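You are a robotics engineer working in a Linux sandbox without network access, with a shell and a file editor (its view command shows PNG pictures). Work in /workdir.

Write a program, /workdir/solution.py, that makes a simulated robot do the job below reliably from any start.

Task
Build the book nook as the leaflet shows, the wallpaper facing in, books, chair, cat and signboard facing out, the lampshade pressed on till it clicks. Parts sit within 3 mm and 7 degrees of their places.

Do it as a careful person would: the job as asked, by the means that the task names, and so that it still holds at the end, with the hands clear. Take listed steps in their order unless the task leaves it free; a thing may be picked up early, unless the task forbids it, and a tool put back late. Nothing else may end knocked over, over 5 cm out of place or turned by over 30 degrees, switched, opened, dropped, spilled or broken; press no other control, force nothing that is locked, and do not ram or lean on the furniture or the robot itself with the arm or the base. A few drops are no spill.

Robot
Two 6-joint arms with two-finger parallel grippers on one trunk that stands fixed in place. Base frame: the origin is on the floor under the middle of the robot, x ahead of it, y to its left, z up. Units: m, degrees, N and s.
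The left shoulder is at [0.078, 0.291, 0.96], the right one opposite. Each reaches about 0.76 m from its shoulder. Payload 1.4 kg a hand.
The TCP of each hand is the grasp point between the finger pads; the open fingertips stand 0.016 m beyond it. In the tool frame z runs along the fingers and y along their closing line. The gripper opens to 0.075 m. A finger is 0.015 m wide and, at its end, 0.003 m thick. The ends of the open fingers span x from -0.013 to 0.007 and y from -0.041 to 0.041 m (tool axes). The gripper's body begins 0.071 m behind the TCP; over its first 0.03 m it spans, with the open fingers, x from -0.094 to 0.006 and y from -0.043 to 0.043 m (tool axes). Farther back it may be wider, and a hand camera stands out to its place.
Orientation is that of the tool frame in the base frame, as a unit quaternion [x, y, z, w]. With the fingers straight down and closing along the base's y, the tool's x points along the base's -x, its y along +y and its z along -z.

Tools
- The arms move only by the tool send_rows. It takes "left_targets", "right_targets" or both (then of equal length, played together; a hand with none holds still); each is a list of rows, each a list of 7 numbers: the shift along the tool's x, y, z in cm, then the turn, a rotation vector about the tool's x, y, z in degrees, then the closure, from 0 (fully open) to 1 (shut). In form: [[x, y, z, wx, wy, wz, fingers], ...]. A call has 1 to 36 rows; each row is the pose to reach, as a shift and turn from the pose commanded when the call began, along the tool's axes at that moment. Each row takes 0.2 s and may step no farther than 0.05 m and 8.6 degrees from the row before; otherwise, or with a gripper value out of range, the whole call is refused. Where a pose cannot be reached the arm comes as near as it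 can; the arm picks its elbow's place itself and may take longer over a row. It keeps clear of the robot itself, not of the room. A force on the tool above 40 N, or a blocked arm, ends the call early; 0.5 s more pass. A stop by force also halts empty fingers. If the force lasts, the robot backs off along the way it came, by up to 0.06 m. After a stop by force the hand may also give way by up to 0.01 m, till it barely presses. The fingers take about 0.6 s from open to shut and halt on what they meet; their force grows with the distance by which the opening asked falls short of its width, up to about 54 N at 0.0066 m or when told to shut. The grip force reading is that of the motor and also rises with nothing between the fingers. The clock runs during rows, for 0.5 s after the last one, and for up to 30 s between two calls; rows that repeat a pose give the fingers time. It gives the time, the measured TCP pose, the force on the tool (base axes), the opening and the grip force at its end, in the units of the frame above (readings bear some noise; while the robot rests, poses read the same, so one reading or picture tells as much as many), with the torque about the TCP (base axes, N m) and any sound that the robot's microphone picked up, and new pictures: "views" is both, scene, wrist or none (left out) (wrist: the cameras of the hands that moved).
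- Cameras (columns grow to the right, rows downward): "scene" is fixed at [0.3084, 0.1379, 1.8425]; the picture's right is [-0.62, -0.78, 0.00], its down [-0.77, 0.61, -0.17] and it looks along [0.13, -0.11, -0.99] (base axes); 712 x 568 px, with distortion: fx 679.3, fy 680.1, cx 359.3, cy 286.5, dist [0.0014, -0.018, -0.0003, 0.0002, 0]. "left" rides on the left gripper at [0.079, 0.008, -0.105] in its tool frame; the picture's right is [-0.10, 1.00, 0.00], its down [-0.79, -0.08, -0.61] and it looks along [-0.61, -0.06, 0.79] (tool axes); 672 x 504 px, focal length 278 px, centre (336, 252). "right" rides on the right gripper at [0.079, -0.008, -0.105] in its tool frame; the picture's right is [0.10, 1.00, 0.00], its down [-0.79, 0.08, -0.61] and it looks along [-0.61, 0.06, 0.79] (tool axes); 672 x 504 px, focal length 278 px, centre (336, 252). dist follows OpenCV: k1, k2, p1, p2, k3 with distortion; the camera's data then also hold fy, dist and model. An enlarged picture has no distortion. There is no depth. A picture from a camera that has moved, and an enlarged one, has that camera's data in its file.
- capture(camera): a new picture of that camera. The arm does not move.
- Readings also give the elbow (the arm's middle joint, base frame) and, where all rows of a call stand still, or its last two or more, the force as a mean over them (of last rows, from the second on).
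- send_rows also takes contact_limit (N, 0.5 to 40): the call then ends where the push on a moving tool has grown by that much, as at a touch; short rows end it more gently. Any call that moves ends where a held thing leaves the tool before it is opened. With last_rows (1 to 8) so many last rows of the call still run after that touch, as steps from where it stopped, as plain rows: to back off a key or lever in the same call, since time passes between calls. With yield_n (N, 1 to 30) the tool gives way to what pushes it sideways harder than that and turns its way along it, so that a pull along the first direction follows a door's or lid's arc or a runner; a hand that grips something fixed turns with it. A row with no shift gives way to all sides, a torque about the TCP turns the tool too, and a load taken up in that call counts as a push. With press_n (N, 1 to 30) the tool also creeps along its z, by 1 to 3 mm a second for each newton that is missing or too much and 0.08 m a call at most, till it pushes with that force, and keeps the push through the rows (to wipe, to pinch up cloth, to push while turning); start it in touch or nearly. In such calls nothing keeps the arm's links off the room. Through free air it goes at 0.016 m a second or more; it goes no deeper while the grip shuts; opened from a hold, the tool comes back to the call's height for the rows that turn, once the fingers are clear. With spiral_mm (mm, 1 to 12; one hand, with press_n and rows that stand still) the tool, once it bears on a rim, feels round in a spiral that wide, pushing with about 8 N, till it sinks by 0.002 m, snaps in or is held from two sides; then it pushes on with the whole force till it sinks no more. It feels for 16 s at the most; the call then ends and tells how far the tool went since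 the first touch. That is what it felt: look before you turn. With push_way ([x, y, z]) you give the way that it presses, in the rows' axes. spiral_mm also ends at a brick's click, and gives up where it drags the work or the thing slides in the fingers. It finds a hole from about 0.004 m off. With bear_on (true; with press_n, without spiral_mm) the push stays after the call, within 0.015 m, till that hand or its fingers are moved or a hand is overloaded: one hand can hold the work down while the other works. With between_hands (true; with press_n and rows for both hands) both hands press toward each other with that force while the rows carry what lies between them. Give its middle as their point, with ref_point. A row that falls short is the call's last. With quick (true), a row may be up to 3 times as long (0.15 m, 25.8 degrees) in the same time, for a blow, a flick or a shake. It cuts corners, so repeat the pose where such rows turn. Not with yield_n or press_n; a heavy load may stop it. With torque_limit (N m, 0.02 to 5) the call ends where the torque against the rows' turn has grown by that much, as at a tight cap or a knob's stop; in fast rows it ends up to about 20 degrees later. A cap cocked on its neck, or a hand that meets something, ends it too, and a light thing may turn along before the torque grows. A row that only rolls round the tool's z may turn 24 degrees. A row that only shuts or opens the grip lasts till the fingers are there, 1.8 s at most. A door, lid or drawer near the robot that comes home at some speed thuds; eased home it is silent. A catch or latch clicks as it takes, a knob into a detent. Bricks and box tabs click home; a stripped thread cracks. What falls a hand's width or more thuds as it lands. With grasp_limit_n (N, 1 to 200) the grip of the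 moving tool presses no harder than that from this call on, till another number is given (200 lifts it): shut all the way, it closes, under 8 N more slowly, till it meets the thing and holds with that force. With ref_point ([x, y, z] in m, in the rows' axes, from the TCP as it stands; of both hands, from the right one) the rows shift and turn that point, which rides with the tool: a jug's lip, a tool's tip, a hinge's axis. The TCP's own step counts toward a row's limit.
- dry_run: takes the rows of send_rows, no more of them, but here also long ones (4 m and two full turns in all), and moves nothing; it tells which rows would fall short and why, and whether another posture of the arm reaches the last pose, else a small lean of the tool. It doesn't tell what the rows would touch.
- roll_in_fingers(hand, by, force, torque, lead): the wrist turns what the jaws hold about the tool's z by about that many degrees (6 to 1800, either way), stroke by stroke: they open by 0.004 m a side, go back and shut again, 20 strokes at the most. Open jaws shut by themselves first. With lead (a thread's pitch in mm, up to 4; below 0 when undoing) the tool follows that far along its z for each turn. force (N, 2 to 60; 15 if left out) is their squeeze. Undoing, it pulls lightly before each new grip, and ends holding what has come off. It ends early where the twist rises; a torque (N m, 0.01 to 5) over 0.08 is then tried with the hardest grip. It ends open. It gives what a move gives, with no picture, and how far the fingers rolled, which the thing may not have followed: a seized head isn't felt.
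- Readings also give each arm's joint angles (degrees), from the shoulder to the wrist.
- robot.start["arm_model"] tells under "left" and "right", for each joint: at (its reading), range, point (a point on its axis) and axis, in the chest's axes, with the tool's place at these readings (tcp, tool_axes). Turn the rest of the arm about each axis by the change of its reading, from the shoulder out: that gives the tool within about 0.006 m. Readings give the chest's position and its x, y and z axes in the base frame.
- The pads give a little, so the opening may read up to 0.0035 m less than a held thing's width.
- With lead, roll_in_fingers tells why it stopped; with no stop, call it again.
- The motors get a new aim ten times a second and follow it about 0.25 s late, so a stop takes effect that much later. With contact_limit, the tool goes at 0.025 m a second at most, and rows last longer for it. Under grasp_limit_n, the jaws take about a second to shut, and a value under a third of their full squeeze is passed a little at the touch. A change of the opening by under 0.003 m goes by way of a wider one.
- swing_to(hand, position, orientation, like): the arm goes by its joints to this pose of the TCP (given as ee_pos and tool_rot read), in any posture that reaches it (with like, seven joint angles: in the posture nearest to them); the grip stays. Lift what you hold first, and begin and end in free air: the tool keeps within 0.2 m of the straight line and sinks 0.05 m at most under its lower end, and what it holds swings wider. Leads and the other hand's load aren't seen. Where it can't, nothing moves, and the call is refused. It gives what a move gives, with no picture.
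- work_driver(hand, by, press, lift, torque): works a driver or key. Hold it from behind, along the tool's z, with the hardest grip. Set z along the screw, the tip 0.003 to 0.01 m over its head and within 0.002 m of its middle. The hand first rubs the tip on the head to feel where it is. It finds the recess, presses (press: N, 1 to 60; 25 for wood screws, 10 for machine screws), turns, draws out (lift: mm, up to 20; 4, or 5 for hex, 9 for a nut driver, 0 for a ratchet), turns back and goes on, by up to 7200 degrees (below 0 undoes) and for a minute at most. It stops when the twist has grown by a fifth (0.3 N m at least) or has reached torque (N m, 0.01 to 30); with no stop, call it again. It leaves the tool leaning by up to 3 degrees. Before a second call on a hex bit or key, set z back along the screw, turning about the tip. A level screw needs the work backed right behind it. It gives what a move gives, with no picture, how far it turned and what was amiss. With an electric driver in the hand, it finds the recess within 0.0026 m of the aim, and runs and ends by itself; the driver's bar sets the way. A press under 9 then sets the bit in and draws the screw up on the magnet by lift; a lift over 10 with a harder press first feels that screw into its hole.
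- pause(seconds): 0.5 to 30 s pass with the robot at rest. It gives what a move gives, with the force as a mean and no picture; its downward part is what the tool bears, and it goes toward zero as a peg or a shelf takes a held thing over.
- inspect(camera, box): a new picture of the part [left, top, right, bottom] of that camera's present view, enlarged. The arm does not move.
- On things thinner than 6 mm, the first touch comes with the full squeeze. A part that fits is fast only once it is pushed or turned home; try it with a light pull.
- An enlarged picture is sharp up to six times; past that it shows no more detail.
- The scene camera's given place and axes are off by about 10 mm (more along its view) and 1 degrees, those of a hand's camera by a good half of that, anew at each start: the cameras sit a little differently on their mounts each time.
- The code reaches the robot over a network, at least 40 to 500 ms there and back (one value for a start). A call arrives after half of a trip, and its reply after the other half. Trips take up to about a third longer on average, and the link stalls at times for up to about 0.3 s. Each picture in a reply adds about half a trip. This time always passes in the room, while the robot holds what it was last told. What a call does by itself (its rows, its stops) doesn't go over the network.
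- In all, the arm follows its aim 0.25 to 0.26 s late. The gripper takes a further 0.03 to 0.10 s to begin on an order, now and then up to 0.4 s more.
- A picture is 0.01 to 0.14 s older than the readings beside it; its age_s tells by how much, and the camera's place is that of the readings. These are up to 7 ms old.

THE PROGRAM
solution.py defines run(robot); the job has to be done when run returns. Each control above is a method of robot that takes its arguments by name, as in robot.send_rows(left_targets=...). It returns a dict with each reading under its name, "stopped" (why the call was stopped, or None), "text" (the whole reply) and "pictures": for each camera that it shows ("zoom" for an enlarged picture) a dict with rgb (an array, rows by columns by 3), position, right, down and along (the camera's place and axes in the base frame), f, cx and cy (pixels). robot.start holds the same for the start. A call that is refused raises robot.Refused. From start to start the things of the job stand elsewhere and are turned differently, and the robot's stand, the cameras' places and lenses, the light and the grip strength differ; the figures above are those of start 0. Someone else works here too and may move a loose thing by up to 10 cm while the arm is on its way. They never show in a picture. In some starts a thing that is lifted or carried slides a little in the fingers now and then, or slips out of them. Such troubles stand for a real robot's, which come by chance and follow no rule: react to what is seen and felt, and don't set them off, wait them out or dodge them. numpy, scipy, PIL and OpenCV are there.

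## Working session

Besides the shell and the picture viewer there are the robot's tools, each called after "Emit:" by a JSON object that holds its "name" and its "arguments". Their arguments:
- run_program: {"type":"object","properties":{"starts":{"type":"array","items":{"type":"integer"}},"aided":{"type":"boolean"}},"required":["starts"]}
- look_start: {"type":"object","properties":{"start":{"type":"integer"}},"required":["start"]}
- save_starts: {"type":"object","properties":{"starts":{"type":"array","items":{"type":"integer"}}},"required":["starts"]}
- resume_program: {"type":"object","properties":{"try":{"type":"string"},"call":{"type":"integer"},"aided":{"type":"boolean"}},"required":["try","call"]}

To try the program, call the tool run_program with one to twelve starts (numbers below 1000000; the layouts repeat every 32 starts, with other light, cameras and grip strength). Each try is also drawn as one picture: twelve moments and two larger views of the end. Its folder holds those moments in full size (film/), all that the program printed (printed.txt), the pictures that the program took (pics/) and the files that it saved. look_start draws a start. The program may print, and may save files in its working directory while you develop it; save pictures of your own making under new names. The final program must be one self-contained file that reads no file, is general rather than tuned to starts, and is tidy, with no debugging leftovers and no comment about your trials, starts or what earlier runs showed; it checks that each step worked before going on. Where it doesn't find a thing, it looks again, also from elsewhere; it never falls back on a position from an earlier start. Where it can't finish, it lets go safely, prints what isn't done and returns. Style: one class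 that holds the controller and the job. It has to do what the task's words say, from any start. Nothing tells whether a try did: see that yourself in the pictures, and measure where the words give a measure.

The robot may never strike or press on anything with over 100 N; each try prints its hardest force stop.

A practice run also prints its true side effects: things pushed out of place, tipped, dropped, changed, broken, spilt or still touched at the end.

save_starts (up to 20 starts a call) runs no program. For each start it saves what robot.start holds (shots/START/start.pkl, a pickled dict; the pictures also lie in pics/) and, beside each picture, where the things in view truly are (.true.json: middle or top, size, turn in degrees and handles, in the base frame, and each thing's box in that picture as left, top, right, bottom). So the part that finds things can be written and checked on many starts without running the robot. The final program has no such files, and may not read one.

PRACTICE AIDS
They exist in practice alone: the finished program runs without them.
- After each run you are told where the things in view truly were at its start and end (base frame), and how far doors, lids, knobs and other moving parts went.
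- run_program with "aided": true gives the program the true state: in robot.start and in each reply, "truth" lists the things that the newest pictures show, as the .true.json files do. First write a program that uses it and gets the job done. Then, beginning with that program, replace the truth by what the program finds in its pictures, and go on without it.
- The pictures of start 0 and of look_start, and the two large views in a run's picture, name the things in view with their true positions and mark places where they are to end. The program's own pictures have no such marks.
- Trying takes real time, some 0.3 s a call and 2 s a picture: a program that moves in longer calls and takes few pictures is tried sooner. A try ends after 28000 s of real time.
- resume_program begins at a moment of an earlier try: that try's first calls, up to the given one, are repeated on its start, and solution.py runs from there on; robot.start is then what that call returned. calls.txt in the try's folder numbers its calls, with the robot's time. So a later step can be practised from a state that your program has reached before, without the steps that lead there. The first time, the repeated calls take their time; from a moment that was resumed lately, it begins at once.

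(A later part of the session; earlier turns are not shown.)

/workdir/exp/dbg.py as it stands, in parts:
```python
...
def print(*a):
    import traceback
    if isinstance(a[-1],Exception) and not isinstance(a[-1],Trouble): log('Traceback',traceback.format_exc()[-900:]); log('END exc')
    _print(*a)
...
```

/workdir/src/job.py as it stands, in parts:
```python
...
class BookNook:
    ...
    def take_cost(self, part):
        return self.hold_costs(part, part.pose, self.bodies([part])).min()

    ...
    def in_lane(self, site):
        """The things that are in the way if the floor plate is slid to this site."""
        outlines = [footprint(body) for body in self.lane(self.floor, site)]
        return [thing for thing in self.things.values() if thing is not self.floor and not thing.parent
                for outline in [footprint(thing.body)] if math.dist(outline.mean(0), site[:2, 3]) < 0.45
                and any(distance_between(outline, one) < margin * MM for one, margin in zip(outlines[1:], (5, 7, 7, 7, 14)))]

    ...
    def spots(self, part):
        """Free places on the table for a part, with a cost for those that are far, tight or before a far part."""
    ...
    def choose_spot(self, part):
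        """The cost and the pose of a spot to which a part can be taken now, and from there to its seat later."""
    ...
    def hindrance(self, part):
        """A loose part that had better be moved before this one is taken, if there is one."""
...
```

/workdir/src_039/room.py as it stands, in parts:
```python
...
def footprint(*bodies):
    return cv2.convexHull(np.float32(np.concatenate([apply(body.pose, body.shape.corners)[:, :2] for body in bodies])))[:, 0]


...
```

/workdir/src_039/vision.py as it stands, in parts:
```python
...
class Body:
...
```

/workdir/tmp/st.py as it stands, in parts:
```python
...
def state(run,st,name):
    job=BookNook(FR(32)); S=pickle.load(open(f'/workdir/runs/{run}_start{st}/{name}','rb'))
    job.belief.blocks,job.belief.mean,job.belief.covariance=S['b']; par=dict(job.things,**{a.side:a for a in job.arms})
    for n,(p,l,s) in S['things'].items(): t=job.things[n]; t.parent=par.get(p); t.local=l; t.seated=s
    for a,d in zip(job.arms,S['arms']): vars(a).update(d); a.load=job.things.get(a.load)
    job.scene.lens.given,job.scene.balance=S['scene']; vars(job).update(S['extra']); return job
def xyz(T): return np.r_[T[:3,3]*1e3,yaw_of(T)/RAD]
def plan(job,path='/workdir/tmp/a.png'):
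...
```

Emit:
{"name": "run_program", "arguments": {"starts": [91,93,78,81,98,101,105,106,108,109]}}

```text
start 91: the program ran to its end; ended at 1317 s after 672 calls; force stops 0; side effects: none; picture: runs/039_start91/film.png
truly, at the start (base frame, m): model floor middle [0.531, 0.046, 0.75], turned -90.0 degrees; model bookshelf middle [0.405, -0.087, 0.757], turned 136.0 degrees; model bookshelf middle [0.337, -0.193, 0.757], turned 34.0 degrees; model bookshelf middle [0.639, 0.078, 0.757], turned 87.0 degrees; model armchair middle [0.507, -0.098, 0.761], turned 77.0 degrees; model pot plant middle [0.575, -0.18, 0.752], turned 2.0 degrees; model lamp stand middle [0.608, -0.124, 0.773], turned 180.0 degrees; model footstool middle [0.396, -0.151, 0.747], turned 52.0 degrees; model table leg middle [0.605, -0.327, 0.754], turned 137.0 degrees; model table disc middle [0.415, -0.249, 0.747], turned 70.0 degrees; model teapot middle [0.451, -0.306, 0.748], turned -126.0 degrees; model window wall middle [0.622, 0.265, 0.809], turned -87.0 degrees; model picture wall middle [0.58, 0.263, 0.813], turned -87.0 degrees; model clock wall middle [0.538, 0.26, 0.813], turned -87.0 degrees; model signboard middle [0.441, 0.415, 0.762], turned -110.0 degrees; model railing middle [0.405, 0.315, 0.762], turned -110.0 degrees
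truly, at the end (base frame, m): model floor middle [0.371, 0.049, 0.75], turned 93.0 degrees; model bookshelf middle [0.33, 0.009, 0.772], turned 93.0 degrees; model bookshelf middle [0.331, 0.009, 0.802], turned 93.0 degrees; model bookshelf middle [0.331, 0.009, 0.832], turned 93.0 degrees; model armchair middle [0.356, 0.068, 0.776], turned 93.0 degrees; model pot plant middle [0.331, 0.009, 0.857], turned 35.0 degrees; model lamp stand middle [0.326, 0.103, 0.788], turned -132.0 degrees; model footstool middle [0.398, 0.07, 0.762], turned 25.0 degrees; model table leg middle [0.38, 0.021, 0.769], turned -115.0 degrees; model table disc middle [0.381, 0.021, 0.786], turned 43.0 degrees; model teapot middle [0.381, 0.022, 0.796], turned 93.0 degrees; model window wall middle [0.311, 0.047, 0.81], turned 93.0 degrees; model picture wall middle [0.375, -0.026, 0.814], turned -177.0 degrees; model clock wall middle [0.368, 0.124, 0.814], turned 3.0 degrees; model signboard middle [0.417, 0.052, 0.892], turned 93.0 degrees; model railing middle [0.429, 0.09, 0.763], turned 93.0 degrees
Trouble: the clock wall has moved
The book nook is built.
seated 19

start 93: the program ran to its end; ended at 1169 s after 554 calls; force stops 0; side effects: none; picture: runs/039_start93/film.png
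truly, at the start (base frame, m): model floor middle [0.451, 0.069, 0.75], turned -90.0 degrees; model bookshelf middle [0.546, -0.174, 0.757], turned 101.0 degrees; model bookshelf middle [0.471, -0.247, 0.757], turned 179.0 degrees; model bookshelf middle [0.413, -0.138, 0.757], turned -5.0 degrees; model armchair middle [0.484, -0.189, 0.761], turned -7.0 degrees; model pot plant middle [0.492, -0.063, 0.752], turned 142.0 degrees; model lamp stand middle [0.292, -0.118, 0.773], turned -110.0 degrees; model footstool middle [0.567, -0.002, 0.747], turned -166.0 degrees; model table leg middle [0.558, 0.075, 0.754], turned 52.0 degrees; model table disc middle [0.326, -0.247, 0.747], turned -5.0 degrees; model teapot middle [0.441, -0.292, 0.748], turned -70.0 degrees; model window wall middle [0.521, 0.282, 0.809], turned -111.0 degrees; model picture wall middle [0.481, 0.297, 0.813], turned -111.0 degrees; model clock wall middle [0.442, 0.312, 0.813], turned -111.0 degrees; model signboard middle [0.335, 0.397, 0.762], turned -87.0 degrees; model railing middle [0.34, 0.291, 0.762], turned -87.0 degrees
truly, at the end (base frame, m): model floor middle [0.376, 0.067, 0.75], turned -154.0 degrees; model bookshelf middle [0.428, 0.045, 0.772], turned -154.0 degrees; model bookshelf middle [0.428, 0.045, 0.802], turned -154.0 degrees; model bookshelf middle [0.427, 0.046, 0.832], turned -154.0 degrees; model armchair middle [0.363, 0.046, 0.776], turned -154.0 degrees; model pot plant middle [0.427, 0.046, 0.857], turned 169.0 degrees; model lamp stand middle [0.344, 0.005, 0.788], turned -98.0 degrees; model footstool middle [0.346, 0.084, 0.762], turned -156.0 degrees; model table leg middle [0.398, 0.087, 0.769], turned 65.0 degrees; model table disc middle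 [0.397, 0.087, 0.786], turned -22.0 degrees; model teapot middle [0.398, 0.087, 0.796], turned -155.0 degrees; model window wall middle [0.402, 0.013, 0.81], turned -154.0 degrees; model picture wall middle [0.443, 0.1, 0.814], turned -64.0 degrees; model clock wall middle [0.308, 0.034, 0.814], turned 116.0 degrees; model signboard middle [0.356, 0.109, 0.892], turned -154.0 degrees; model railing middle [0.315, 0.104, 0.763], turned -154.0 degrees
Trouble: the green shelf is not where it was
The book nook is built.
seated 19

start 78: the program ran to its end; ended at 1098 s after 539 calls; force stops 0; side effects: none; picture: runs/039_start78/film.png
truly, at the start (base frame, m): model floor middle [0.513, 0.038, 0.75], turned 92.0 degrees; model bookshelf middle [0.48, -0.347, 0.757], turned 70.0 degrees; model bookshelf middle [0.467, -0.139, 0.757], turned 49.0 degrees; model bookshelf middle [0.555, -0.308, 0.757], turned -52.0 degrees; model armchair middle [0.531, -0.106, 0.761], turned 179.0 degrees; model pot plant middle [0.603, -0.231, 0.752], turned 35.0 degrees; model lamp stand middle [0.382, -0.106, 0.773], turned -72.0 degrees; model footstool middle [0.341, -0.198, 0.747], turned 105.0 degrees; model table leg middle [0.351, -0.357, 0.754], turned 172.0 degrees; model table disc middle [0.475, -0.235, 0.747], turned 101.0 degrees; model teapot middle [0.522, -0.234, 0.748], turned -132.0 degrees; model window wall middle [0.565, 0.234, 0.809], turned -114.0 degrees; model picture wall middle [0.526, 0.251, 0.813], turned -114.0 degrees; model clock wall middle [0.488, 0.269, 0.813], turned -114.0 degrees; model signboard middle [0.38, 0.366, 0.762], turned -91.0 degrees; model railing middle [0.377, 0.26, 0.762], turned -91.0 degrees
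truly, at the end (base frame, m): model floor middle [0.379, 0.02, 0.75], turned 91.0 degrees; model bookshelf middle [0.336, -0.019, 0.772], turned 91.0 degrees; model bookshelf middle [0.336, -0.019, 0.802], turned 91.0 degrees; model bookshelf middle [0.335, -0.019, 0.832], turned 91.0 degrees; model armchair middle [0.364, 0.04, 0.776], turned 91.0 degrees; model pot plant middle [0.335, -0.019, 0.857], turned 66.0 degrees; model lamp stand middle [0.336, 0.075, 0.788], turned -41.0 degrees; model footstool middle [0.406, 0.04, 0.762], turned 91.0 degrees; model table leg middle [0.387, -0.008, 0.769], turned 173.0 degrees; model table disc middle [0.387, -0.009, 0.786], turned 72.0 degrees; model teapot middle [0.387, -0.009, 0.796], turned 91.0 degrees; model window wall middle [0.319, 0.019, 0.81], turned 91.0 degrees; model picture wall middle [0.381, -0.055, 0.814], turned -179.0 degrees; model clock wall middle [0.378, 0.095, 0.814], turned 1.0 degrees; model signboard middle [0.424, 0.021, 0.892], turned 91.0 degrees; model railing middle [0.438, 0.059, 0.763], turned 91.0 degrees
The book nook is built.
seated 19

start 81: the program ran to its end; ended at 1008 s after 562 calls; force stops 0; side effects: none; picture: runs/039_start81/film.png
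truly, at the start (base frame, m): model floor middle [0.581, 0.016, 0.75], turned -95.0 degrees; model bookshelf middle [0.501, -0.257, 0.757], turned -69.0 degrees; model bookshelf middle [0.562, -0.157, 0.757], turned 162.0 degrees; model bookshelf middle [0.394, -0.163, 0.757], turned 34.0 degrees; model armchair middle [0.62, -0.336, 0.761], turned 137.0 degrees; model pot plant middle [0.538, -0.107, 0.752], turned -175.0 degrees; model lamp stand middle [0.688, -0.353, 0.773], turned 49.0 degrees; model footstool middle [0.407, -0.228, 0.747], turned 179.0 degrees; model table leg middle [0.501, -0.181, 0.754], turned -76.0 degrees; model table disc middle [0.434, -0.324, 0.747], turned 157.0 degrees; model teapot middle [0.516, -0.341, 0.748], turned -45.0 degrees; model window wall middle [0.608, 0.215, 0.809], turned -128.0 degrees; model picture wall middle [0.575, 0.241, 0.813], turned -128.0 degrees; model clock wall middle [0.542, 0.267, 0.813], turned -128.0 degrees; model signboard middle [0.408, 0.363, 0.762], turned -91.0 degrees; model railing middle [0.407, 0.257, 0.762], turned -91.0 degrees
truly, at the end (base frame, m): model floor middle [0.429, -0.014, 0.75], turned -83.0 degrees; model bookshelf middle [0.467, 0.028, 0.772], turned -83.0 degrees; model bookshelf middle [0.467, 0.028, 0.802], turned -83.0 degrees; model bookshelf middle [0.467, 0.027, 0.832], turned -83.0 degrees; model armchair middle [0.445, -0.033, 0.776], turned -84.0 degrees; model pot plant middle [0.467, 0.027, 0.857], turned -155.0 degrees; model lamp stand middle [0.478, -0.065, 0.788], turned 69.0 degrees; model footstool middle [0.404, -0.038, 0.762], turned -55.0 degrees; model table leg middle [0.418, 0.012, 0.769], turned 124.0 degrees; model table disc middle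 [0.418, 0.012, 0.786], turned -48.0 degrees; model teapot middle [0.418, 0.012, 0.796], turned -83.0 degrees; model window wall middle [0.489, -0.008, 0.81], turned -83.0 degrees; model picture wall middle [0.42, 0.061, 0.815], turned 7.0 degrees; model clock wall middle [0.438, -0.089, 0.814], turned -173.0 degrees; model signboard middle [0.384, -0.019, 0.893], turned -83.0 degrees; model railing middle [0.374, -0.059, 0.763], turned -83.0 degrees
The book nook is built.
seated 19

start 98: the program ran to its end; ended at 1218 s after 669 calls; force stops 0; side effects: none; picture: runs/039_start98/film.png
truly, at the start (base frame, m): model floor middle [0.553, 0.094, 0.75], turned -90.0 degrees; model bookshelf middle [0.43, -0.129, 0.757], turned 89.0 degrees; model bookshelf middle [0.708, -0.309, 0.757], turned -84.0 degrees; model bookshelf middle [0.462, -0.246, 0.757], turned 7.0 degrees; model armchair middle [0.408, -0.308, 0.761], turned 158.0 degrees; model pot plant middle [0.385, -0.176, 0.752], turned -89.0 degrees; model lamp stand middle [0.373, -0.134, 0.773], turned 154.0 degrees; model footstool middle [0.445, -0.196, 0.747], turned 56.0 degrees; model table leg middle [0.566, -0.057, 0.754], turned 15.0 degrees; model table disc middle [0.68, -0.038, 0.747], turned -155.0 degrees; model teapot middle [0.57, -0.109, 0.748], turned 130.0 degrees; model window wall middle [0.661, 0.318, 0.809], turned -71.0 degrees; model picture wall middle [0.622, 0.305, 0.813], turned -71.0 degrees; model clock wall middle [0.582, 0.292, 0.813], turned -71.0 degrees; model signboard middle [0.49, 0.449, 0.762], turned -92.0 degrees; model railing middle [0.487, 0.343, 0.762], turned -92.0 degrees
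truly, at the end (base frame, m): model floor middle [0.454, 0.057, 0.75], turned 163.0 degrees; model bookshelf middle [0.478, 0.005, 0.772], turned 163.0 degrees; model bookshelf middle [0.479, 0.006, 0.802], turned 163.0 degrees; model bookshelf middle [0.479, 0.006, 0.832], turned 163.0 degrees; model armchair middle [0.431, 0.049, 0.776], turned 165.0 degrees; model pot plant middle [0.479, 0.006, 0.857], turned 115.0 degrees; model lamp stand middle [0.389, 0.033, 0.788], turned 41.0 degrees; model footstool middle [0.443, 0.09, 0.762], turned 22.0 degrees; model table leg middle [0.483, 0.057, 0.769], turned -107.0 degrees; model table disc middle [0.484, 0.057, 0.786], turned 69.0 degrees; model teapot middle [0.484, 0.057, 0.796], turned 163.0 degrees; model window wall middle [0.436, 0.0, 0.81], turned 163.0 degrees; model picture wall middle [0.526, 0.036, 0.814], turned -107.0 degrees; model clock wall middle [0.382, 0.079, 0.814], turned 73.0 degrees; model signboard middle [0.467, 0.101, 0.892], turned 163.0 degrees; model railing middle [0.435, 0.125, 0.763], turned 163.0 degrees
Trouble: the lampshade is not where it was
The book nook is built.
seated 19

start 101: the program ran to its end; ended at 287 s after 119 calls; force stops 0; side effects: none; picture: runs/039_start101/film.png
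truly, at the start (base frame, m): model floor middle [0.51, 0.029, 0.75], turned -89.0 degrees; model bookshelf middle [0.355, -0.194, 0.757], turned 151.0 degrees; model bookshelf middle [0.534, -0.112, 0.757], turned -142.0 degrees; model bookshelf middle [0.58, -0.225, 0.757], turned -11.0 degrees; model armchair middle [0.553, -0.338, 0.761], turned 113.0 degrees; model pot plant middle [0.691, -0.386, 0.752], turned -141.0 degrees; model lamp stand middle [0.654, -0.274, 0.773], turned -98.0 degrees; model footstool middle [0.387, -0.329, 0.747], turned -47.0 degrees; model table leg middle [0.441, -0.179, 0.754], turned -138.0 degrees; model table disc middle [0.438, -0.25, 0.747], turned -177.0 degrees; model teapot middle [0.578, -0.271, 0.748], turned -162.0 degrees; model window wall middle [0.561, 0.259, 0.809], turned -73.0 degrees; model picture wall middle [0.521, 0.247, 0.813], turned -73.0 degrees; model clock wall middle [0.48, 0.235, 0.813], turned -73.0 degrees; model signboard middle [0.393, 0.363, 0.762], turned -97.0 degrees; model railing middle [0.38, 0.258, 0.762], turned -97.0 degrees
truly, at the end (base frame, m): model floor middle [0.51, 0.029, 0.75], turned -89.0 degrees; model bookshelf middle [0.355, -0.194, 0.757], turned 151.0 degrees; model bookshelf middle [0.534, -0.112, 0.757], turned -142.0 degrees; model bookshelf middle [0.58, -0.225, 0.757], turned -11.0 degrees; model armchair middle [0.553, -0.338, 0.761], turned 113.0 degrees; model pot plant middle [0.691, -0.386, 0.752], turned -141.0 degrees; model lamp stand middle [0.654, -0.274, 0.773], turned -98.0 degrees; model footstool middle [0.387, -0.329, 0.747], turned -47.0 degrees; model table leg middle [0.441, -0.179, 0.754], turned -138.0 degrees; model table disc middle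 [0.438, -0.25, 0.747], turned -177.0 degrees; model teapot middle [0.578, -0.271, 0.748], turned -162.0 degrees; model window wall middle [0.561, 0.259, 0.809], turned -73.0 degrees; model picture wall middle [0.521, 0.247, 0.813], turned -73.0 degrees; model clock wall middle [0.48, 0.235, 0.813], turned -73.0 degrees; model signboard middle [0.393, 0.363, 0.762], turned -97.0 degrees; model railing middle [0.38, 0.258, 0.762], turned -97.0 degrees
Trouble: the teapot is not where it was
Trouble: there is no room for the floor plate
Trouble: there is no room for the floor plate
Trouble: there is no room for the floor plate
Trouble: there is no room for the floor plate
Trouble: there is no room for the floor plate
Trouble: there is no room for the floor plate
Trouble: there is no room for the floor plate
Trouble: there is no room for the floor plate
Not done: red shelf, green shelf, blue shelf, pot plant, lamp stand, lampshade, armchair, footstool, table leg, table disc, teapot, railing, cat, window wall, picture wall, clock wall, back beam, front beam, signboard.
seated 0

start 105: the program ran to its end; ended at 1059 s after 591 calls; force stops 0; side effects: none; picture: runs/039_start105/film.png
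truly, at the start (base frame, m): model floor middle [0.508, 0.041, 0.75], turned -87.0 degrees; model bookshelf middle [0.378, -0.101, 0.757], turned -174.0 degrees; model bookshelf middle [0.635, 0.22, 0.757], turned -179.0 degrees; model bookshelf middle [0.525, -0.211, 0.757], turned 86.0 degrees; model armchair middle [0.586, -0.111, 0.761], turned -79.0 degrees; model pot plant middle [0.615, -0.059, 0.752], turned 136.0 degrees; model lamp stand middle [0.429, -0.189, 0.773], turned 58.0 degrees; model footstool middle [0.475, -0.314, 0.747], turned -138.0 degrees; model table leg middle [0.354, -0.204, 0.754], turned -30.0 degrees; model table disc middle [0.442, -0.13, 0.747], turned 13.0 degrees; model teapot middle [0.371, -0.059, 0.748], turned 94.0 degrees; model window wall middle [0.53, 0.249, 0.809], turned -89.0 degrees; model picture wall middle [0.488, 0.248, 0.813], turned -89.0 degrees; model clock wall middle [0.446, 0.247, 0.813], turned -89.0 degrees; model signboard middle [0.383, 0.385, 0.762], turned -90.0 degrees; model railing middle [0.383, 0.279, 0.762], turned -90.0 degrees
truly, at the end (base frame, m): model floor middle [0.389, 0.059, 0.75], turned -99.0 degrees; model bookshelf middle [0.437, 0.09, 0.772], turned -99.0 degrees; model bookshelf middle [0.437, 0.091, 0.802], turned -99.0 degrees; model bookshelf middle [0.437, 0.091, 0.832], turned -99.0 degrees; model armchair middle [0.399, 0.037, 0.776], turned -99.0 degrees; model pot plant middle [0.437, 0.091, 0.857], turned 145.0 degrees; model lamp stand middle [0.421, -0.003, 0.788], turned 66.0 degrees; model footstool middle [0.358, 0.043, 0.762], turned 19.0 degrees; model table leg middle [0.385, 0.088, 0.769], turned 114.0 degrees; model table disc middle [0.385, 0.088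, 0.786], turned 21.0 degrees; model teapot middle [0.385, 0.088, 0.796], turned -100.0 degrees; model window wall middle [0.448, 0.05, 0.81], turned -99.0 degrees; model picture wall middle [0.4, 0.133, 0.814], turned -9.0 degrees; model clock wall middle [0.377, -0.015, 0.814], turned 171.0 degrees; model signboard middle [0.343, 0.067, 0.892], turned -99.0 degrees; model railing middle [0.324, 0.031, 0.763], turned -99.0 degrees
Trouble: the teapot is not where it was
Trouble: the floor is not where it was
Trouble: the floor is not where it was
Trouble: the floor is not where it was
The book nook is built.
seated 19

start 106: the program ran to its end; ended at 2264 s after 1150 calls; force stops 0; side effects: none; picture: runs/039_start106/film.png
truly, at the start (base frame, m): model floor middle [0.51, 0.015, 0.75], turned -90.0 degrees; model bookshelf middle [0.549, -0.331, 0.757], turned 90.0 degrees; model bookshelf middle [0.493, -0.169, 0.757], turned 78.0 degrees; model bookshelf middle [0.381, -0.227, 0.757], turned -120.0 degrees; model armchair middle [0.555, -0.194, 0.761], turned 67.0 degrees; model pot plant middle [0.631, 0.076, 0.752], turned 73.0 degrees; model lamp stand middle [0.485, -0.238, 0.773], turned -55.0 degrees; model footstool middle [0.356, -0.338, 0.747], turned 73.0 degrees; model table leg middle [0.349, -0.143, 0.754], turned -92.0 degrees; model table disc middle [0.493, -0.326, 0.747], turned -77.0 degrees; model teapot middle [0.44, -0.186, 0.748], turned -178.0 degrees; model window wall middle [0.605, 0.235, 0.809], turned -94.0 degrees; model picture wall middle [0.563, 0.238, 0.813], turned -94.0 degrees; model clock wall middle [0.521, 0.241, 0.813], turned -94.0 degrees; model signboard middle [0.418, 0.32,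 0.762], turned -80.0 degrees; model railing middle [0.437, 0.216, 0.762], turned -80.0 degrees
truly, at the end (base frame, m): model floor middle [0.439, -0.053, 0.75], turned -63.0 degrees; model bookshelf middle [0.46, 0.0, 0.772], turned -63.0 degrees; model bookshelf middle [0.459, -0.001, 0.802], turned -63.0 degrees; model bookshelf middle [0.46, -0.001, 0.832], turned -63.0 degrees; model armchair middle [0.46, -0.065, 0.776], turned -63.0 degrees; model pot plant middle [0.459, -0.001, 0.857], turned 58.0 degrees; model lamp stand middle [0.502, -0.084, 0.788], turned -42.0 degrees; model footstool middle [0.423, -0.084, 0.762], turned 71.0 degrees; model table leg middle [0.419, -0.032, 0.769], turned -78.0 degrees; model table disc middle [0.419, -0.033, 0.786], turned -50.0 degrees; model teapot middle [0.418, -0.033, 0.796], turned -62.0 degrees; model window wall middle [0.605, 0.235, 0.809], turned -94.0 degrees; model picture wall middle [0.563, 0.238, 0.813], turned -94.0 degrees; model clock wall middle [0.521, 0.241, 0.813], turned -94.0 degrees; model signboard middle [0.418, 0.32, 0.762], turned -80.0 degrees; model railing middle [0.403, -0.115, 0.763], turned -63.0 degrees
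Trouble: the cat does not go into its seat
Trouble: the cat does not go into its seat
Trouble: the floor is not where it was
Trouble: the cat does not go into its seat
Trouble: the floor is not where it was
Trouble: the cat does not go into its seat
Trouble: the cat does not go into its seat
Trouble: the cat does not go into its seat
Trouble: the floor is not where it was
Trouble: the cat does not go into its rack
Trouble: the cat is not where it was
Not done: cat, window wall, picture wall, clock wall, back beam, front beam, signboard.
seated 12

start 108: the program ran to its end; ended at 1505 s after 702 calls; force stops 0; side effects: none; picture: runs/039_start108/film.png
truly, at the start (base frame, m): model floor middle [0.493, 0.052, 0.75], turned 145.0 degrees; model bookshelf middle [0.373, -0.297, 0.757], turned 94.0 degrees; model bookshelf middle [0.541, -0.287, 0.757], turned 111.0 degrees; model bookshelf middle [0.432, -0.21, 0.757], turned 117.0 degrees; model armchair middle [0.576, -0.129, 0.761], turned 115.0 degrees; model pot plant middle [0.337, -0.161, 0.752], turned 53.0 degrees; model lamp stand middle [0.456, -0.342, 0.773], turned 79.0 degrees; model footstool middle [0.483, -0.086, 0.747], turned -68.0 degrees; model table leg middle [0.453, -0.133, 0.754], turned -60.0 degrees; model table disc middle [0.339, -0.05, 0.747], turned -20.0 degrees; model teapot middle [0.427, -0.092, 0.748], turned -149.0 degrees; model window wall middle [0.503, 0.33, 0.809], turned -68.0 degrees; model picture wall middle [0.464, 0.314, 0.813], turned -68.0 degrees; model clock wall middle [0.425, 0.299, 0.813], turned -68.0 degrees; model signboard middle [0.309, 0.401, 0.762], turned -81.0 degrees; model railing middle [0.325, 0.296, 0.762],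 turned -81.0 degrees
truly, at the end (base frame, m): model floor middle [0.392, 0.085, 0.75], turned 117.0 degrees; model bookshelf middle [0.371, 0.031, 0.772], turned 117.0 degrees; model bookshelf middle [0.37, 0.032, 0.802], turned 117.0 degrees; model bookshelf middle [0.37, 0.032, 0.832], turned 117.0 degrees; model armchair middle [0.37, 0.096, 0.776], turned 117.0 degrees; model pot plant middle [0.37, 0.032, 0.857], turned 83.0 degrees; model footstool middle [0.407, 0.115, 0.762], turned -70.0 degrees; model table leg middle [0.412, 0.063, 0.769], turned -135.0 degrees; model table disc middle [0.412, 0.064, 0.786], turned 128.0 degrees; model teapot middle [0.411, 0.063, 0.796], turned 115.0 degrees; model window wall middle [0.338, 0.058, 0.81], turned 117.0 degrees; model picture wall middle [0.426, 0.019, 0.814], turned -152.0 degrees; model clock wall middle [0.358, 0.152, 0.814], turned 27.0 degrees; model signboard middle [0.432, 0.107, 0.892], turned 117.0 degrees; model railing middle [0.427, 0.146, 0.763], turned 117.0 degrees; model cat middle [0.456, 0.062, 0.771], turned 117.0 degrees
Trouble: the front beam does not go into its seat
The book nook is built.
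seated 19

start 109: the program ran to its end; ended at 1039 s after 509 calls; force stops 0; side effects: none; picture: runs/039_start109/film.png
truly, at the start (base frame, m): model floor middle [0.46, 0.115, 0.75], turned -90.0 degrees; model bookshelf middle [0.367, -0.046, 0.757], turned 81.0 degrees; model bookshelf middle [0.444, 0.0, 0.757], turned 7.0 degrees; model bookshelf middle [0.443, -0.113, 0.757], turned 16.0 degrees; model armchair middle [0.611, 0.152, 0.761], turned -73.0 degrees; model pot plant middle [0.281, -0.13, 0.752], turned -63.0 degrees; model lamp stand middle [0.61, 0.056, 0.773], turned 42.0 degrees; model footstool middle [0.529, -0.214, 0.747], turned -11.0 degrees; model table leg middle [0.608, -0.017, 0.754], turned -133.0 degrees; model table disc middle [0.3, -0.217, 0.747], turned 106.0 degrees; model teapot middle [0.427, -0.186, 0.748], turned -77.0 degrees; model window wall middle [0.487, 0.373, 0.809], turned -89.0 degrees; model picture wall middle [0.445, 0.372, 0.813], turned -89.0 degrees; model clock wall middle [0.403, 0.372, 0.813], turned -89.0 degrees; model signboard middle [0.311, 0.425, 0.762], turned -85.0 degrees; model railing middle [0.32, 0.319, 0.762], turned -85.0 degrees
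truly, at the end (base frame, m): model floor middle [0.436, 0.126, 0.75], turned -90.0 degrees; model bookshelf middle [0.478, 0.165, 0.772], turned -90.0 degrees; model bookshelf middle [0.478, 0.165, 0.802], turned -90.0 degrees; model bookshelf middle [0.478, 0.165, 0.832], turned -90.0 degrees; model armchair middle [0.449, 0.107, 0.776], turned -90.0 degrees; model pot plant middle [0.478, 0.165, 0.857], turned -15.0 degrees; model lamp stand middle [0.477, 0.071, 0.788], turned 60.0 degrees; model footstool middle [0.407, 0.106, 0.762], turned 23.0 degrees; model table leg middle [0.428, 0.154, 0.769], turned -115.0 degrees; model table disc middle [0.428, 0.154, 0.786], turned 155.0 degrees; model teapot middle [0.428, 0.154, 0.796], turned -90.0 degrees; model window wall middle [0.495, 0.126, 0.81], turned -90.0 degrees; model picture wall middle [0.435, 0.201, 0.814], turned 0.0 degrees; model clock wall middle [0.435, 0.051, 0.815], turned -180.0 degrees; model signboard middle [0.389, 0.126, 0.892], turned -89.0 degrees; model railing middle [0.376, 0.089, 0.763], turned -90.0 degrees
The book nook is built.
seated 19
```

```bash
cd /workdir; grep -v "^      fit\|^      call" runs/039_start101/log.txt | tail -50 | cut -c1-170; grep -n "teapot" runs/039_start101/log.txt | grep -v "fit p" | head -20
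```

```text
    books p51 0.39 1
> examine green shelf t148 c71 cpu40
    recognise green shelf 1.54 [ 541.8 -115.7  740.  -141. ]
    recognise green shelf 1.54 [ 541.8 -115.7  740.  -141. ]
    books p52 0.325 -1
> examine red shelf t169 c76 cpu41
    recognise red shelf 1.38 [ 360.2 -196.3  739.9  151.2]
    recognise red shelf 1.38 [ 360.2 -196.3  739.9  151.2]
    books p53 0.302 -1
> examine teapot t174 c78 cpu41
    recognise teapot 0.653 [ 678.6 -196.6  740.  -104.9]
    recognise teapot 0.663 [ 678.4 -196.8  740.  -126.3]
!! TROUBLE the teapot is not where it was t194 c82 p54
> review t198 c83 cpu43
    recognise teapot 0.819 [ 673.8 -196.8  740.   109.2]
    recognise teapot 0.753 [ 673.  -194.6  740.   145.7]
    recognise teapot 0.643 [ 675.3 -169.4  740.    -8.5]
    recognise teapot 0.525 [715.4  35.4 740.  171.6]
    recognise teapot 0.812 [ 673.7 -196.1  740.   154.5]
  > explore ['teapot'] t205 c89 cpu48
    recognise teapot 1.31 [ 589.4 -269.7  740.  -161.5]
> examine teapot t218 c92 cpu50
    recognise teapot 1.41 [ 592.5 -270.1  740.  -161.9]
    recognise teapot 1.42 [ 592.5 -270.1  740.  -161.2]
> take left front beam lean 15 head 180 skew 0 [412.1  30.5 740.   91.4] t224 c94 cpu58
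> set_down [550. 400. 740.   0.] 5 t256 c103 cpu58
  > let_go t267 c107 cpu59
!! TROUBLE there is no room for the floor plate t270 c110 p67
> review t273 c111 cpu59
  > explore [] t279 c113 cpu60
!! TROUBLE there is no room for the floor plate t279 c113 p68
> review t279 c113 cpu60
  > explore [] t279 c114 cpu60
!! TROUBLE there is no room for the floor plate t279 c114 p69
> review t279 c114 cpu61
  > explore [] t279 c115 cpu61
!! TROUBLE there is no room for the floor plate t279 c115 p70
> review t279 c115 cpu62
  > explore [] t279 c116 cpu62
!! TROUBLE there is no room for the floor plate t279 c116 p71
> review t279 c116 cpu62
  > explore [] t279 c117 cpu63
!! TROUBLE there is no room for the floor plate t279 c117 p72
> review t279 c117 cpu63
  > explore [] t279 c118 cpu64
!! TROUBLE there is no room for the floor plate t279 c118 p73
> review t279 c118 cpu64
  > explore [] t279 c119 cpu64
!! TROUBLE there is no room for the floor plate t279 c119 p74
END t279 c119 p74 cpu65 rss261 ['red shelf', 'green shelf', 'blue shelf', 'pot plant', 'lamp stand', 'lampshade', 'armchair', 'footstool', 'table leg', 'table disc', 'tea
90:    recognise teapot 0.823 [ 660.  -199.7  740.   107.9]
103:    recognise teapot 0.551 [ 513.9 -407.5  740.   -74. ]
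116:    recognise teapot 0.554 [ 524.1 -408.8  740.   -63.9]
129:    recognise teapot 0.551 [ 532.3 -407.2  740.   -85.1]
154:    recognise teapot 0.806 [ 659.8 -198.6  740.   105.8]
196:    recognise teapot 0.858 [ 673.5 -196.4  740.    82.2]
209:    recognise teapot 0.8 [ 673.5 -196.4  740.    80.7]
222:    recognise teapot 0.608 [ 686.6 -107.6  740.   -11.9]
235:    recognise teapot 0.523 [ 731.4  128.2  740.  -172. ]
260:    recognise teapot 0.869 [ 673.5 -196.5  740.    82.3]
303:> examine teapot t174 c78 cpu41
316:    recognise teapot 0.653 [ 678.6 -196.6  740.  -104.9]
329:    recognise teapot 0.663 [ 678.4 -196.8  740.  -126.3]
331:!! TROUBLE the teapot is not where it was t194 c82 p54
345:    recognise teapot 0.819 [ 673.8 -196.8  740.   109.2]
358:    recognise teapot 0.753 [ 673.  -194.6  740.   145.7]
371:    recognise teapot 0.643 [ 675.3 -169.4  740.    -8.5]
384:    recognise teapot 0.525 [715.4  35.4 740.  171.6]
409:    recognise teapot 0.812 [ 673.7 -196.1  740.   154.5]
410:  > explore ['teapot'] t205 c89 cpu48
```

```bash
cd /workdir && grep -A75 "> take .* cat" runs/039_start106/log.txt | head -130 | cut -c1-170
```

```text
> take left cat lean 7.5 head 0 skew 0 [442.7 145.1 754.7 -79.7] t960 c450 cpu96
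      fit p185 l small rack 0.98 n292 d [-1.4 -1.6 -2.1 -0.2  0.1  0. ] sd [1.9 1.7 1.2 0.3 0.2 0.3] 0.0s
      fit p185 l cat 0.97 n64 d [-0.1 -0.  -0.   0.1 -0.5 -0.1] sd [0.5 0.4 0.3 0.5 0.5 0.3] 0.0s
      fit p186 l small rack 0.98 n346 d [ 0.7 -0.1 -0.3 -0.1 -0.  -0. ] sd [0.8 0.8 0.6 0.2 0.2 0.2] 0.0s
      fit p186 l cat 0.99 n72 d [-0.02  0.05 -0.07 -0.05 -0.   -0.04] sd [0.35 0.26 0.29 0.3  0.4  0.27] 0.0s
      fit p187 l cat 0.68 n82 d [ 0.5  0.1  0.3  0.1 -1.8  0.2] sd [0.6 0.9 0.5 1.  0.7 0.9] 0.0s
      fit p187 l cat 0.67 n89 d [ 0.5  0.1  0.6  0.3 -2.2  0.1] sd [2.6 1.3 2.7 2.2 6.  3.7] 0.0s
      fit p187 l cat 0.78 n89 d [ -0.8  -0.9 -13.3   0.   -3.   -5.1] sd [2.6 1.3 6.1 2.2 6.  3.7] 0.0s
> mount cat gap 4.5 in hand [ -3.2  -0.9 -48.1  -0.3   4.3  -5.1] t972 c457 cpu96
      fit p188 l floor 0.81 n468 d [-0.33 -0.2  -0.13  0.05  0.18 -0.27] sd [1.7 2.  1.7 0.2 0.3 0.3] 0.1s
      fit p188 l cat 0.53 n59 d [-0.1  0.1 -0.3 -0.2 -0.9  1.3] sd [0.7 0.3 1.1 0.4 0.4 1. ] 0.0s
      fit p188 l cat 0.66 n57 d [ 3.7  0.1  1.6 -0.6 -7.1  1.8] sd [4.  1.4 2.9 2.1 6.  3.7] 0.0s
      fit p188 l cat 0.64 n57 d [ 3.8  0.1  1.5 -0.6 -7.1  1.8] sd [4.  1.4 6.2 2.1 6.  3.7] 0.0s
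    look p188 cat before [-0.7  0.4 26.9 -0.6  4.5 -0.1] after [ 4.2  0.6 27.3 -1.1 -2.9  2. ] 
      fit p189 l floor 0.81 n418 d [-0.35 -0.42  0.21  0.02  0.11 -0.01] sd [0.8 1.3 0.8 0.2 0.2 0.2] 0.1s
      fit p189 l cat 0.81 n67 d [-0.2  0.1  0.5  0.3  0.2 -0.2] sd [0.6 0.3 1.4 0.4 0.5 0.8] 0.0s
      fit p189 l cat 0.85 n70 d [-2.4  0.   1.8  0.2  2.2 -0.7] sd [4.  1.4 3.  2.1 6.  3.7] 0.0s
      fit p189 l cat 0.85 n68 d [-2.4  0.   1.8  0.2  2.2 -0.5] sd [4.  1.4 6.2 2.1 6.  3.7] 0.0s
    look p189 cat before [-0.5  0.6 14.8  5.8  0.7  0.1] after [-0.3  1.  14.8  6.1  0.8 -0.1] 
      fit p190 l floor 0.86 n391 d [ 0.  -0.7  0.8 -0.   0.  -0.1] sd [0.8 1.1 0.8 0.1 0.2 0.3] 0.1s
      fit p190 l cat 0.75 n64 d [-0.04  0.03  0.24 -0.2  -0.21  0.34] sd [0.6 0.3 1.2 0.4 0.4 0.7] 0.0s
      fit p190 l cat 0.90 n54 d [ 5.7  0.7 -1.5  0.2 -6.4  2.5] sd [4.  1.4 2.9 2.1 6.  3.7] 0.0s
      fit p190 l cat 0.88 n56 d [ 5.7  0.7 -1.4  0.3 -6.4  2.5] sd [4.  1.4 6.2 2.1 6.  3.7] 0.0s
    look p190 cat before [-0.2 -8.6  4.7  5.2  0.1  1.7] after [ 4.9 -7.1  3.8  5.6 -6.3  3.9] 
      fit p191 l floor 0.80 n422 d [-3.1 -0.1 -2.   0.   0.8 -0.2] sd [1.3 1.5 1.4 0.2 0.3 0.3] 0.1s
      fit p191 l floor 0.80 n411 d [-3.1 -0.1 -2.   0.   0.9 -0.2] sd [4.2 4.3 1.4 0.2 0.3 2. ] 0.1s
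      fit p191 l floor 0.80 n413 d [-3.1 -0.1 -2.  -0.   0.9 -0.2] sd [20.  20.1  1.4  0.2  0.3  6. ] 0.2s
      fit p191 l cat 0.84 n63 d [-0.5  0.   2.2  0.1  0.4  0.1] sd [0.5 0.4 1.4 0.4 0.5 1.3] 0.0s
      fit p191 l cat 0.87 n61 d [-0.7  0.1  2.7  0.1  0.2  0.7] sd [4.  1.4 3.  2.  6.  3.8] 0.0s
      fit p191 l cat 0.84 n63 d [-0.8  0.1  3.3  0.1  0.1  0.4] sd [4.  1.4 6.2 2.  6.  3.8] 0.0s
    look p191 cat before [-2.1  1.8 15.8  6.2  0.2 -0.2] after [ 0.8  1.7 18.3  6.2 -0.4  0.2] 
      fit p192 l floor 0.83 n353 d [ 2.9  0.   3.2  0.1 -0.4  0. ] sd [0.8 1.1 0.8 0.2 0.2 0.3] 0.1s
      fit p192 l cat 0.82 n63 d [-0.6  0.   1.8 -0.   0.1 -0. ] sd [0.5 0.3 1.2 0.4 0.4 1.1] 0.0s
      fit p192 l cat 0.84 n63 d [-1.   0.2  3.3  0.2 -0.1  0.4] sd [3.9 1.4 2.9 2.  6.  3.8] 0.0s
      fit p192 l cat 0.88 n67 d [-0.6  0.3  2.2  0.2  0.1  0.8] sd [3.9 1.4 6.2 2.  6.  3.8] 0.0s
    look p192 cat before [ 1.2 -9.5  2.9  5.1  0.   2. ] after [-1.9 -9.6  1.   4.9  0.4  1.9] 
    WATCH p192 cat before [ 8.5 -8.5 14.   5.3 -1.7  1.9] after [ 8.5 -8.5 14.   5.3 -1.7  1.9]
      fit p193 l floor 0.81 n422 d [ 1.6  0.7  0.8 -0.  -0.1 -0.1] sd [0.6 1.  0.7 0.1 0.1 0.2] 0.1s
      fit p193 l cat 0.86 n62 d [-0.04  0.19  0.27  0.11  0.2   0.42] sd [0.4 0.3 1.1 0.3 0.4 0.9] 0.0s
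      fit p193 l cat 0.82 n45 d [-0.3  0.3  1.2  0.1  0.1  1.5] sd [3.8 1.3 2.9 2.  6.  3.7] 0.0s
      fit p193 l cat 0.83 n47 d [-0.2  0.4  0.6  0.1  0.2  1.6] sd [3.8 1.3 6.2 2.  6.  3.7] 0.0s
    look p193 cat before [14.7  4.4 10.8  6.7 -2.8  0.1] after [13.4  3.8 10.1  6.8 -2.5  0.6] 
      fit p194 l floor 0.83 n421 d [-0.1  0.9  0.9  0.1  0.1 -0. ] sd [0.8 1.1 0.9 0.1 0.2 0.2] 0.1s
      fit p194 l cat 0.87 n63 d [-0.3  0.   0.9  0.   0.   0.2] sd [0.4 0.3 1.  0.3 0.4 0.8] 0.0s
      fit p194 l cat 0.86 n64 d [-0.5  0.   1.2  0.   0.1  0.1] sd [3.8 1.3 2.8 2.  6.  3.7] 0.0s
      fit p194 l cat 0.87 n61 d [-0.7  0.2  1.9  0.2 -0.1  0.5] sd [3.8 1.3 6.1 2.  6.  3.7] 0.0s
    look p194 cat before [ 6.4  3.4 10.1  6.4 -1.1  0.2] after [ 6.4  2.5  9.6  6.4 -1.2  0.4] 
      fit p195 l floor 0.81 n419 d [ 0.9 -0.8  1.1 -0.  -0.1 -0.2] sd [0.8 1.1 0.9 0.1 0.2 0.2] 0.1s
      fit p195 l cat 0.82 n63 d [-0.14 -0.09  0.33 -0.07  0.14 -0.24] sd [0.4 0.2 1.  0.3 0.3 0.8] 0.0s
      fit p195 l cat 0.80 n65 d [-0.1 -0.4  0.1 -0.4  0.3 -1.3] sd [3.8 1.3 2.8 2.  6.  3.7] 0.0s
      fit p195 l cat 0.78 n66 d [-0.1 -0.4 -0.2 -0.4  0.3 -1.4] sd [3.8 1.3 6.1 2.  6.  3.7] 0.0s
    look p195 cat before [ 4.7  1.3  9.3  6.3 -0.8  0.1] after [ 3.9  1.8  8.3  6.3 -0.6  0. ] 
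      fit p196 l floor 0.85 n364 d [-0.5 -0.5 -0.4 -0.1  0.1  0.1] sd [0.8 1.1 0.7 0.1 0.1 0.3] 0.1s
      fit p196 l cat 0.84 n59 d [-0.2  0.   0.7  0.1 -0.1 -0. ] sd [0.4 0.2 0.9 0.3 0.3 0.7] 0.0s
      fit p196 l cat 0.86 n61 d [-0.3 -0.1  1.2  0.1 -0.3 -0.7] sd [3.8 1.3 2.8 2.  6.  3.7] 0.0s
      fit p196 l cat 0.86 n62 d [-5.2  0.  -2.1  0.1  7.8 -0.5] sd [3.8 1.3 6.1 2.  6.  3.7] 0.0s
    look p196 cat before [ 0.7 -9.7 -2.7  5.   0.3  2.1] after [ 1.  -9.  -2.2  5.1  0.1  2. ] 
      fit p197 l floor 0.83 n411 d [-0.2  0.7  0.2  0.1  0.1 -0.1] sd [0.6 1.  0.6 0.1 0.1 0.2] 0.1s
      fit p197 l cat 0.88 n64 d [-0.2   0.09  0.28  0.04  0.27  0.15] sd [0.4 0.2 0.9 0.3 0.3 0.7] 0.0s
      fit p197 l cat 0.90 n64 d [-0.3  0.3  0.1  0.3  0.5  1.1] sd [3.7 1.3 2.8 2.  6.  3.7] 0.0s
      fit p197 l cat 0.90 n64 d [-0.3  0.3  0.1  0.3  0.5  1.1] sd [3.7 1.3 6.1 2.  6.  3.7] 0.0s
    look p197 cat before [ 0.3  1.3 11.3  5.9 -0.2 -0.3] after [ 0.5  0.6 11.2  5.8 -0.1  0. ] 
      fit p198 l floor 0.83 n430 d [-1.8 -0.4 -0.7 -0.1  0.4 -0. ] sd [1.  1.2 1.1 0.2 0.2 0.2] 0.1s
      fit p198 l cat 0.86 n64 d [-0.05  0.    0.22 -0.06  0.03  0.23] sd [0.4 0.2 0.8 0.3 0.3 0.6] 0.0s
      fit p198 l cat 0.84 n63 d [-0.3 -0.   1.3 -0.3 -0.2  0.6] sd [3.7 1.3 2.8 2.  6.  3.7] 0.0s
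      fit p198 l cat 0.87 n64 d [-0.2  0.1  0.8 -0.1 -0.   0.9] sd [3.7 1.3 6.1 2.  6.  3.7] 0.0s
    look p198 cat before [ 5.3  1.5 10.6  6.  -1.   0.1] after [ 7.   1.8 11.1  6.  -1.4  0.3] 
      fit p199 l floor 0.84 n400 d [ 1.   0.2  1.7  0.1 -0.2 -0.2] sd [0.9 1.2 1.1 0.2 0.2 0.2] 0.1s
      fit p199 l cat 0.88 n63 d [-0.3 -0.   0.6  0.   0.  -0.1] sd [0.3 0.2 0.8 0.3 0.3 0.6] 0.0s
      fit p199 l cat 0.88 n64 d [-0.5 -0.   1.5  0.1 -0.1 -0.3] sd [3.7 1.3 2.7 2.  6.  3.7] 0.0s
      fit p199 l cat 0.88 n64 d [-0.5  0.   1.4  0.2 -0.1 -0. ] sd [3.7 1.3 6.1 2.  6.  3.7] 0.0s
    look p199 cat before [ 1.8  0.4 10.3  5.7 -0.3  0. ] after [ 0.9  0.   9.1  5.6 -0.2  0.1] 
      fit p200 l floor 0.83 n359 d [-1.  -0.6 -0.9 -0.1  0.2 -0. ] sd [0.8 1.1 0.8 0.1 0.2 0.3] 0.1s
      fit p200 l cat 0.84 n58 d [-0.05  0.01  0.19  0.08 -0.02 -0.03] sd [0.3 0.2 0.8 0.3 0.3 0.6] 0.0s
      fit p200 l cat 0.80 n50 d [-4.5 -0.2 -3.  -0.7  7.5  2.9] sd [3.7 1.3 2.7 2.  6.  3.7] 0.0s
      fit p200 l cat 0.86 n43 d [-4.3 -0.2 -3.2 -0.8  7.3  2.7] sd [3.7 1.3 6.1 2.  6.  3.7] 0.0s
```

```bash
cd /workdir && python3 tmp/p.py 039 106/186 106/187 106/188 106/190 106/193 106/196; cp tmp/a.png tmp/a106.png; cat > tmp/t13.py <<'E'
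exec(open('/workdir/tmp/st.py').read())
job=state('039',101,'s0110.pkl' if __import__('os').path.exists('/workdir/runs/039_start101/s0110.pkl') else 'last.pkl'); plan(job); print(xyz(job.site),xyz(job.floor.pose))
im=cv2.imread('/workdir/tmp/a.png'); px=lambda p:np.int32(np.c_[(0.8-p[:,1])*1000-100,(0.95-p[:,0])*1000-100])
cv2.polylines(im,[px(footprint(Body(job.floor.shape,job.site)))],True,(0,0,255),2); cv2.imwrite('/workdir/tmp/a.png',im)
for t in job.in_lane(job.site): print(t.name,xyz(t.pose),job.take_cost(t),job.choose_spot(t)[0],len(job.spots(t)[0]),job.hindrance(t))
E
python3 tmp/t13.py; sed -n '/def spots/,/def easiest/p' src/job.py
```

```text
[390.    45.   754.93 -88.82] [520.55  30.55 754.89 -88.78]
back beam [354.21 -21.21 740.05  81.49] 0.1343427648869074 inf 0 None
    def spots(self, part):
        """Free places on the table for a part, with a cost for those that are far, tight or before a far part."""
        kind, yaws = part.kind, np.arange(0, 360 / part.kind.symmetry, 30) if part.kind.symmetry else [0]
        spots = np.array([upright(x, y, TABLE_Z - kind.shape.low[2], yaw * RAD) for x in np.arange(0.28, 0.64, 0.03)
                          for y in np.arange(-0.5, 0.72, 0.03) for yaw in yaws])
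        spots = spots[inside(self.mat, corners_at(spots, kind.shape)).min(1) > 12 * MM]
        kept_free = [body for board, goal in ((self.floor, self.site), (self.rack, self.home), (self.rack, self.berth))
                     if board.known for body in self.lane(board, goal)]
        free = Room(self.bodies([part]) + kept_free).clearance(spots, kind.cloud * (1, 1, 0))
        spots, free = spots[free > 17 * MM], free[free > 17 * MM]
        costs = 2 * np.linalg.norm(spots[:, :3, 3] - part.pose[:3, 3], axis=1) + 40 * (MARGINS[-1] - free)
        costs += 20 * np.maximum(0.22 - np.linalg.norm(spots[:, :2, 3] - self.site[:2, 3], axis=1), 0) * (part.name in SIDED)
        for one, arm in itertools.product(self.parts, self.arms):
            if one is not part and not one.parent and one.known and 0.56 < math.dist(one.pose[:2, 3], arm.base[:2]) < 0.72:
                out = unit(one.pose[:2, 3] - arm.base[:2])
                along, across = ((one.pose[:2, 3] - spots[:, :2, 3]) @ np.c_[out, out[::-1] * (1, -1)]).T
                costs += 3 * ((along > 0) & (along < 0.19) & (np.abs(across) < 0.06 + kind.shape.high[0]))
        return spots, costs

    def choose_spot(self, part):
        """The cost and the pose of a spot to which a part can be taken now, and from there to its seat later."""
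        kind, (spots, extra) = part.kind, self.spots(part)
        now, later = self.bodies([part]), self.outlook(part, self.site)
        takes = kind.by_family(self.hold_costs(part, part.pose, now))
        puts = kind.by_family(self.hold_costs(part, self.site @ kind.seat, later, False))

        def total(first, second):
            return (takes[:, None] + first).min((0, 2)) + (puts[:, None] + second).min((0, 2))

        table = kind.by_family(self.reach_table(kind, spots, kind.coarse) + kind.costs / 2)
        rough, best = total(table, table) + extra, (np.inf, None)
        for _ in range(60 * bool(len(spots))):
            k = np.argmin(rough)
            if rough[k] + 1 >= best[0]:
                break
            first, second = (kind.by_family(self.hold_costs(part, spots[k], others, False))[:, None] for others in (now, later))
            cost = total(first, second)[0] + extra[k]
            alike = (np.linalg.norm(spots[:, :2, 3] - spots[k, :2, 3], axis=1) < 0.05) & (spots[:, :2, 0] @ spots[k, :2, 0] > 0.8)
            rough += alike * min(cost - rough[k], 4) / 2
            best, rough[k] = min(best, (cost, spots[k]), key=lambda entry: entry[0]), np.inf
        return best

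    def easiest(self, arm, places, extra=0.0):
```

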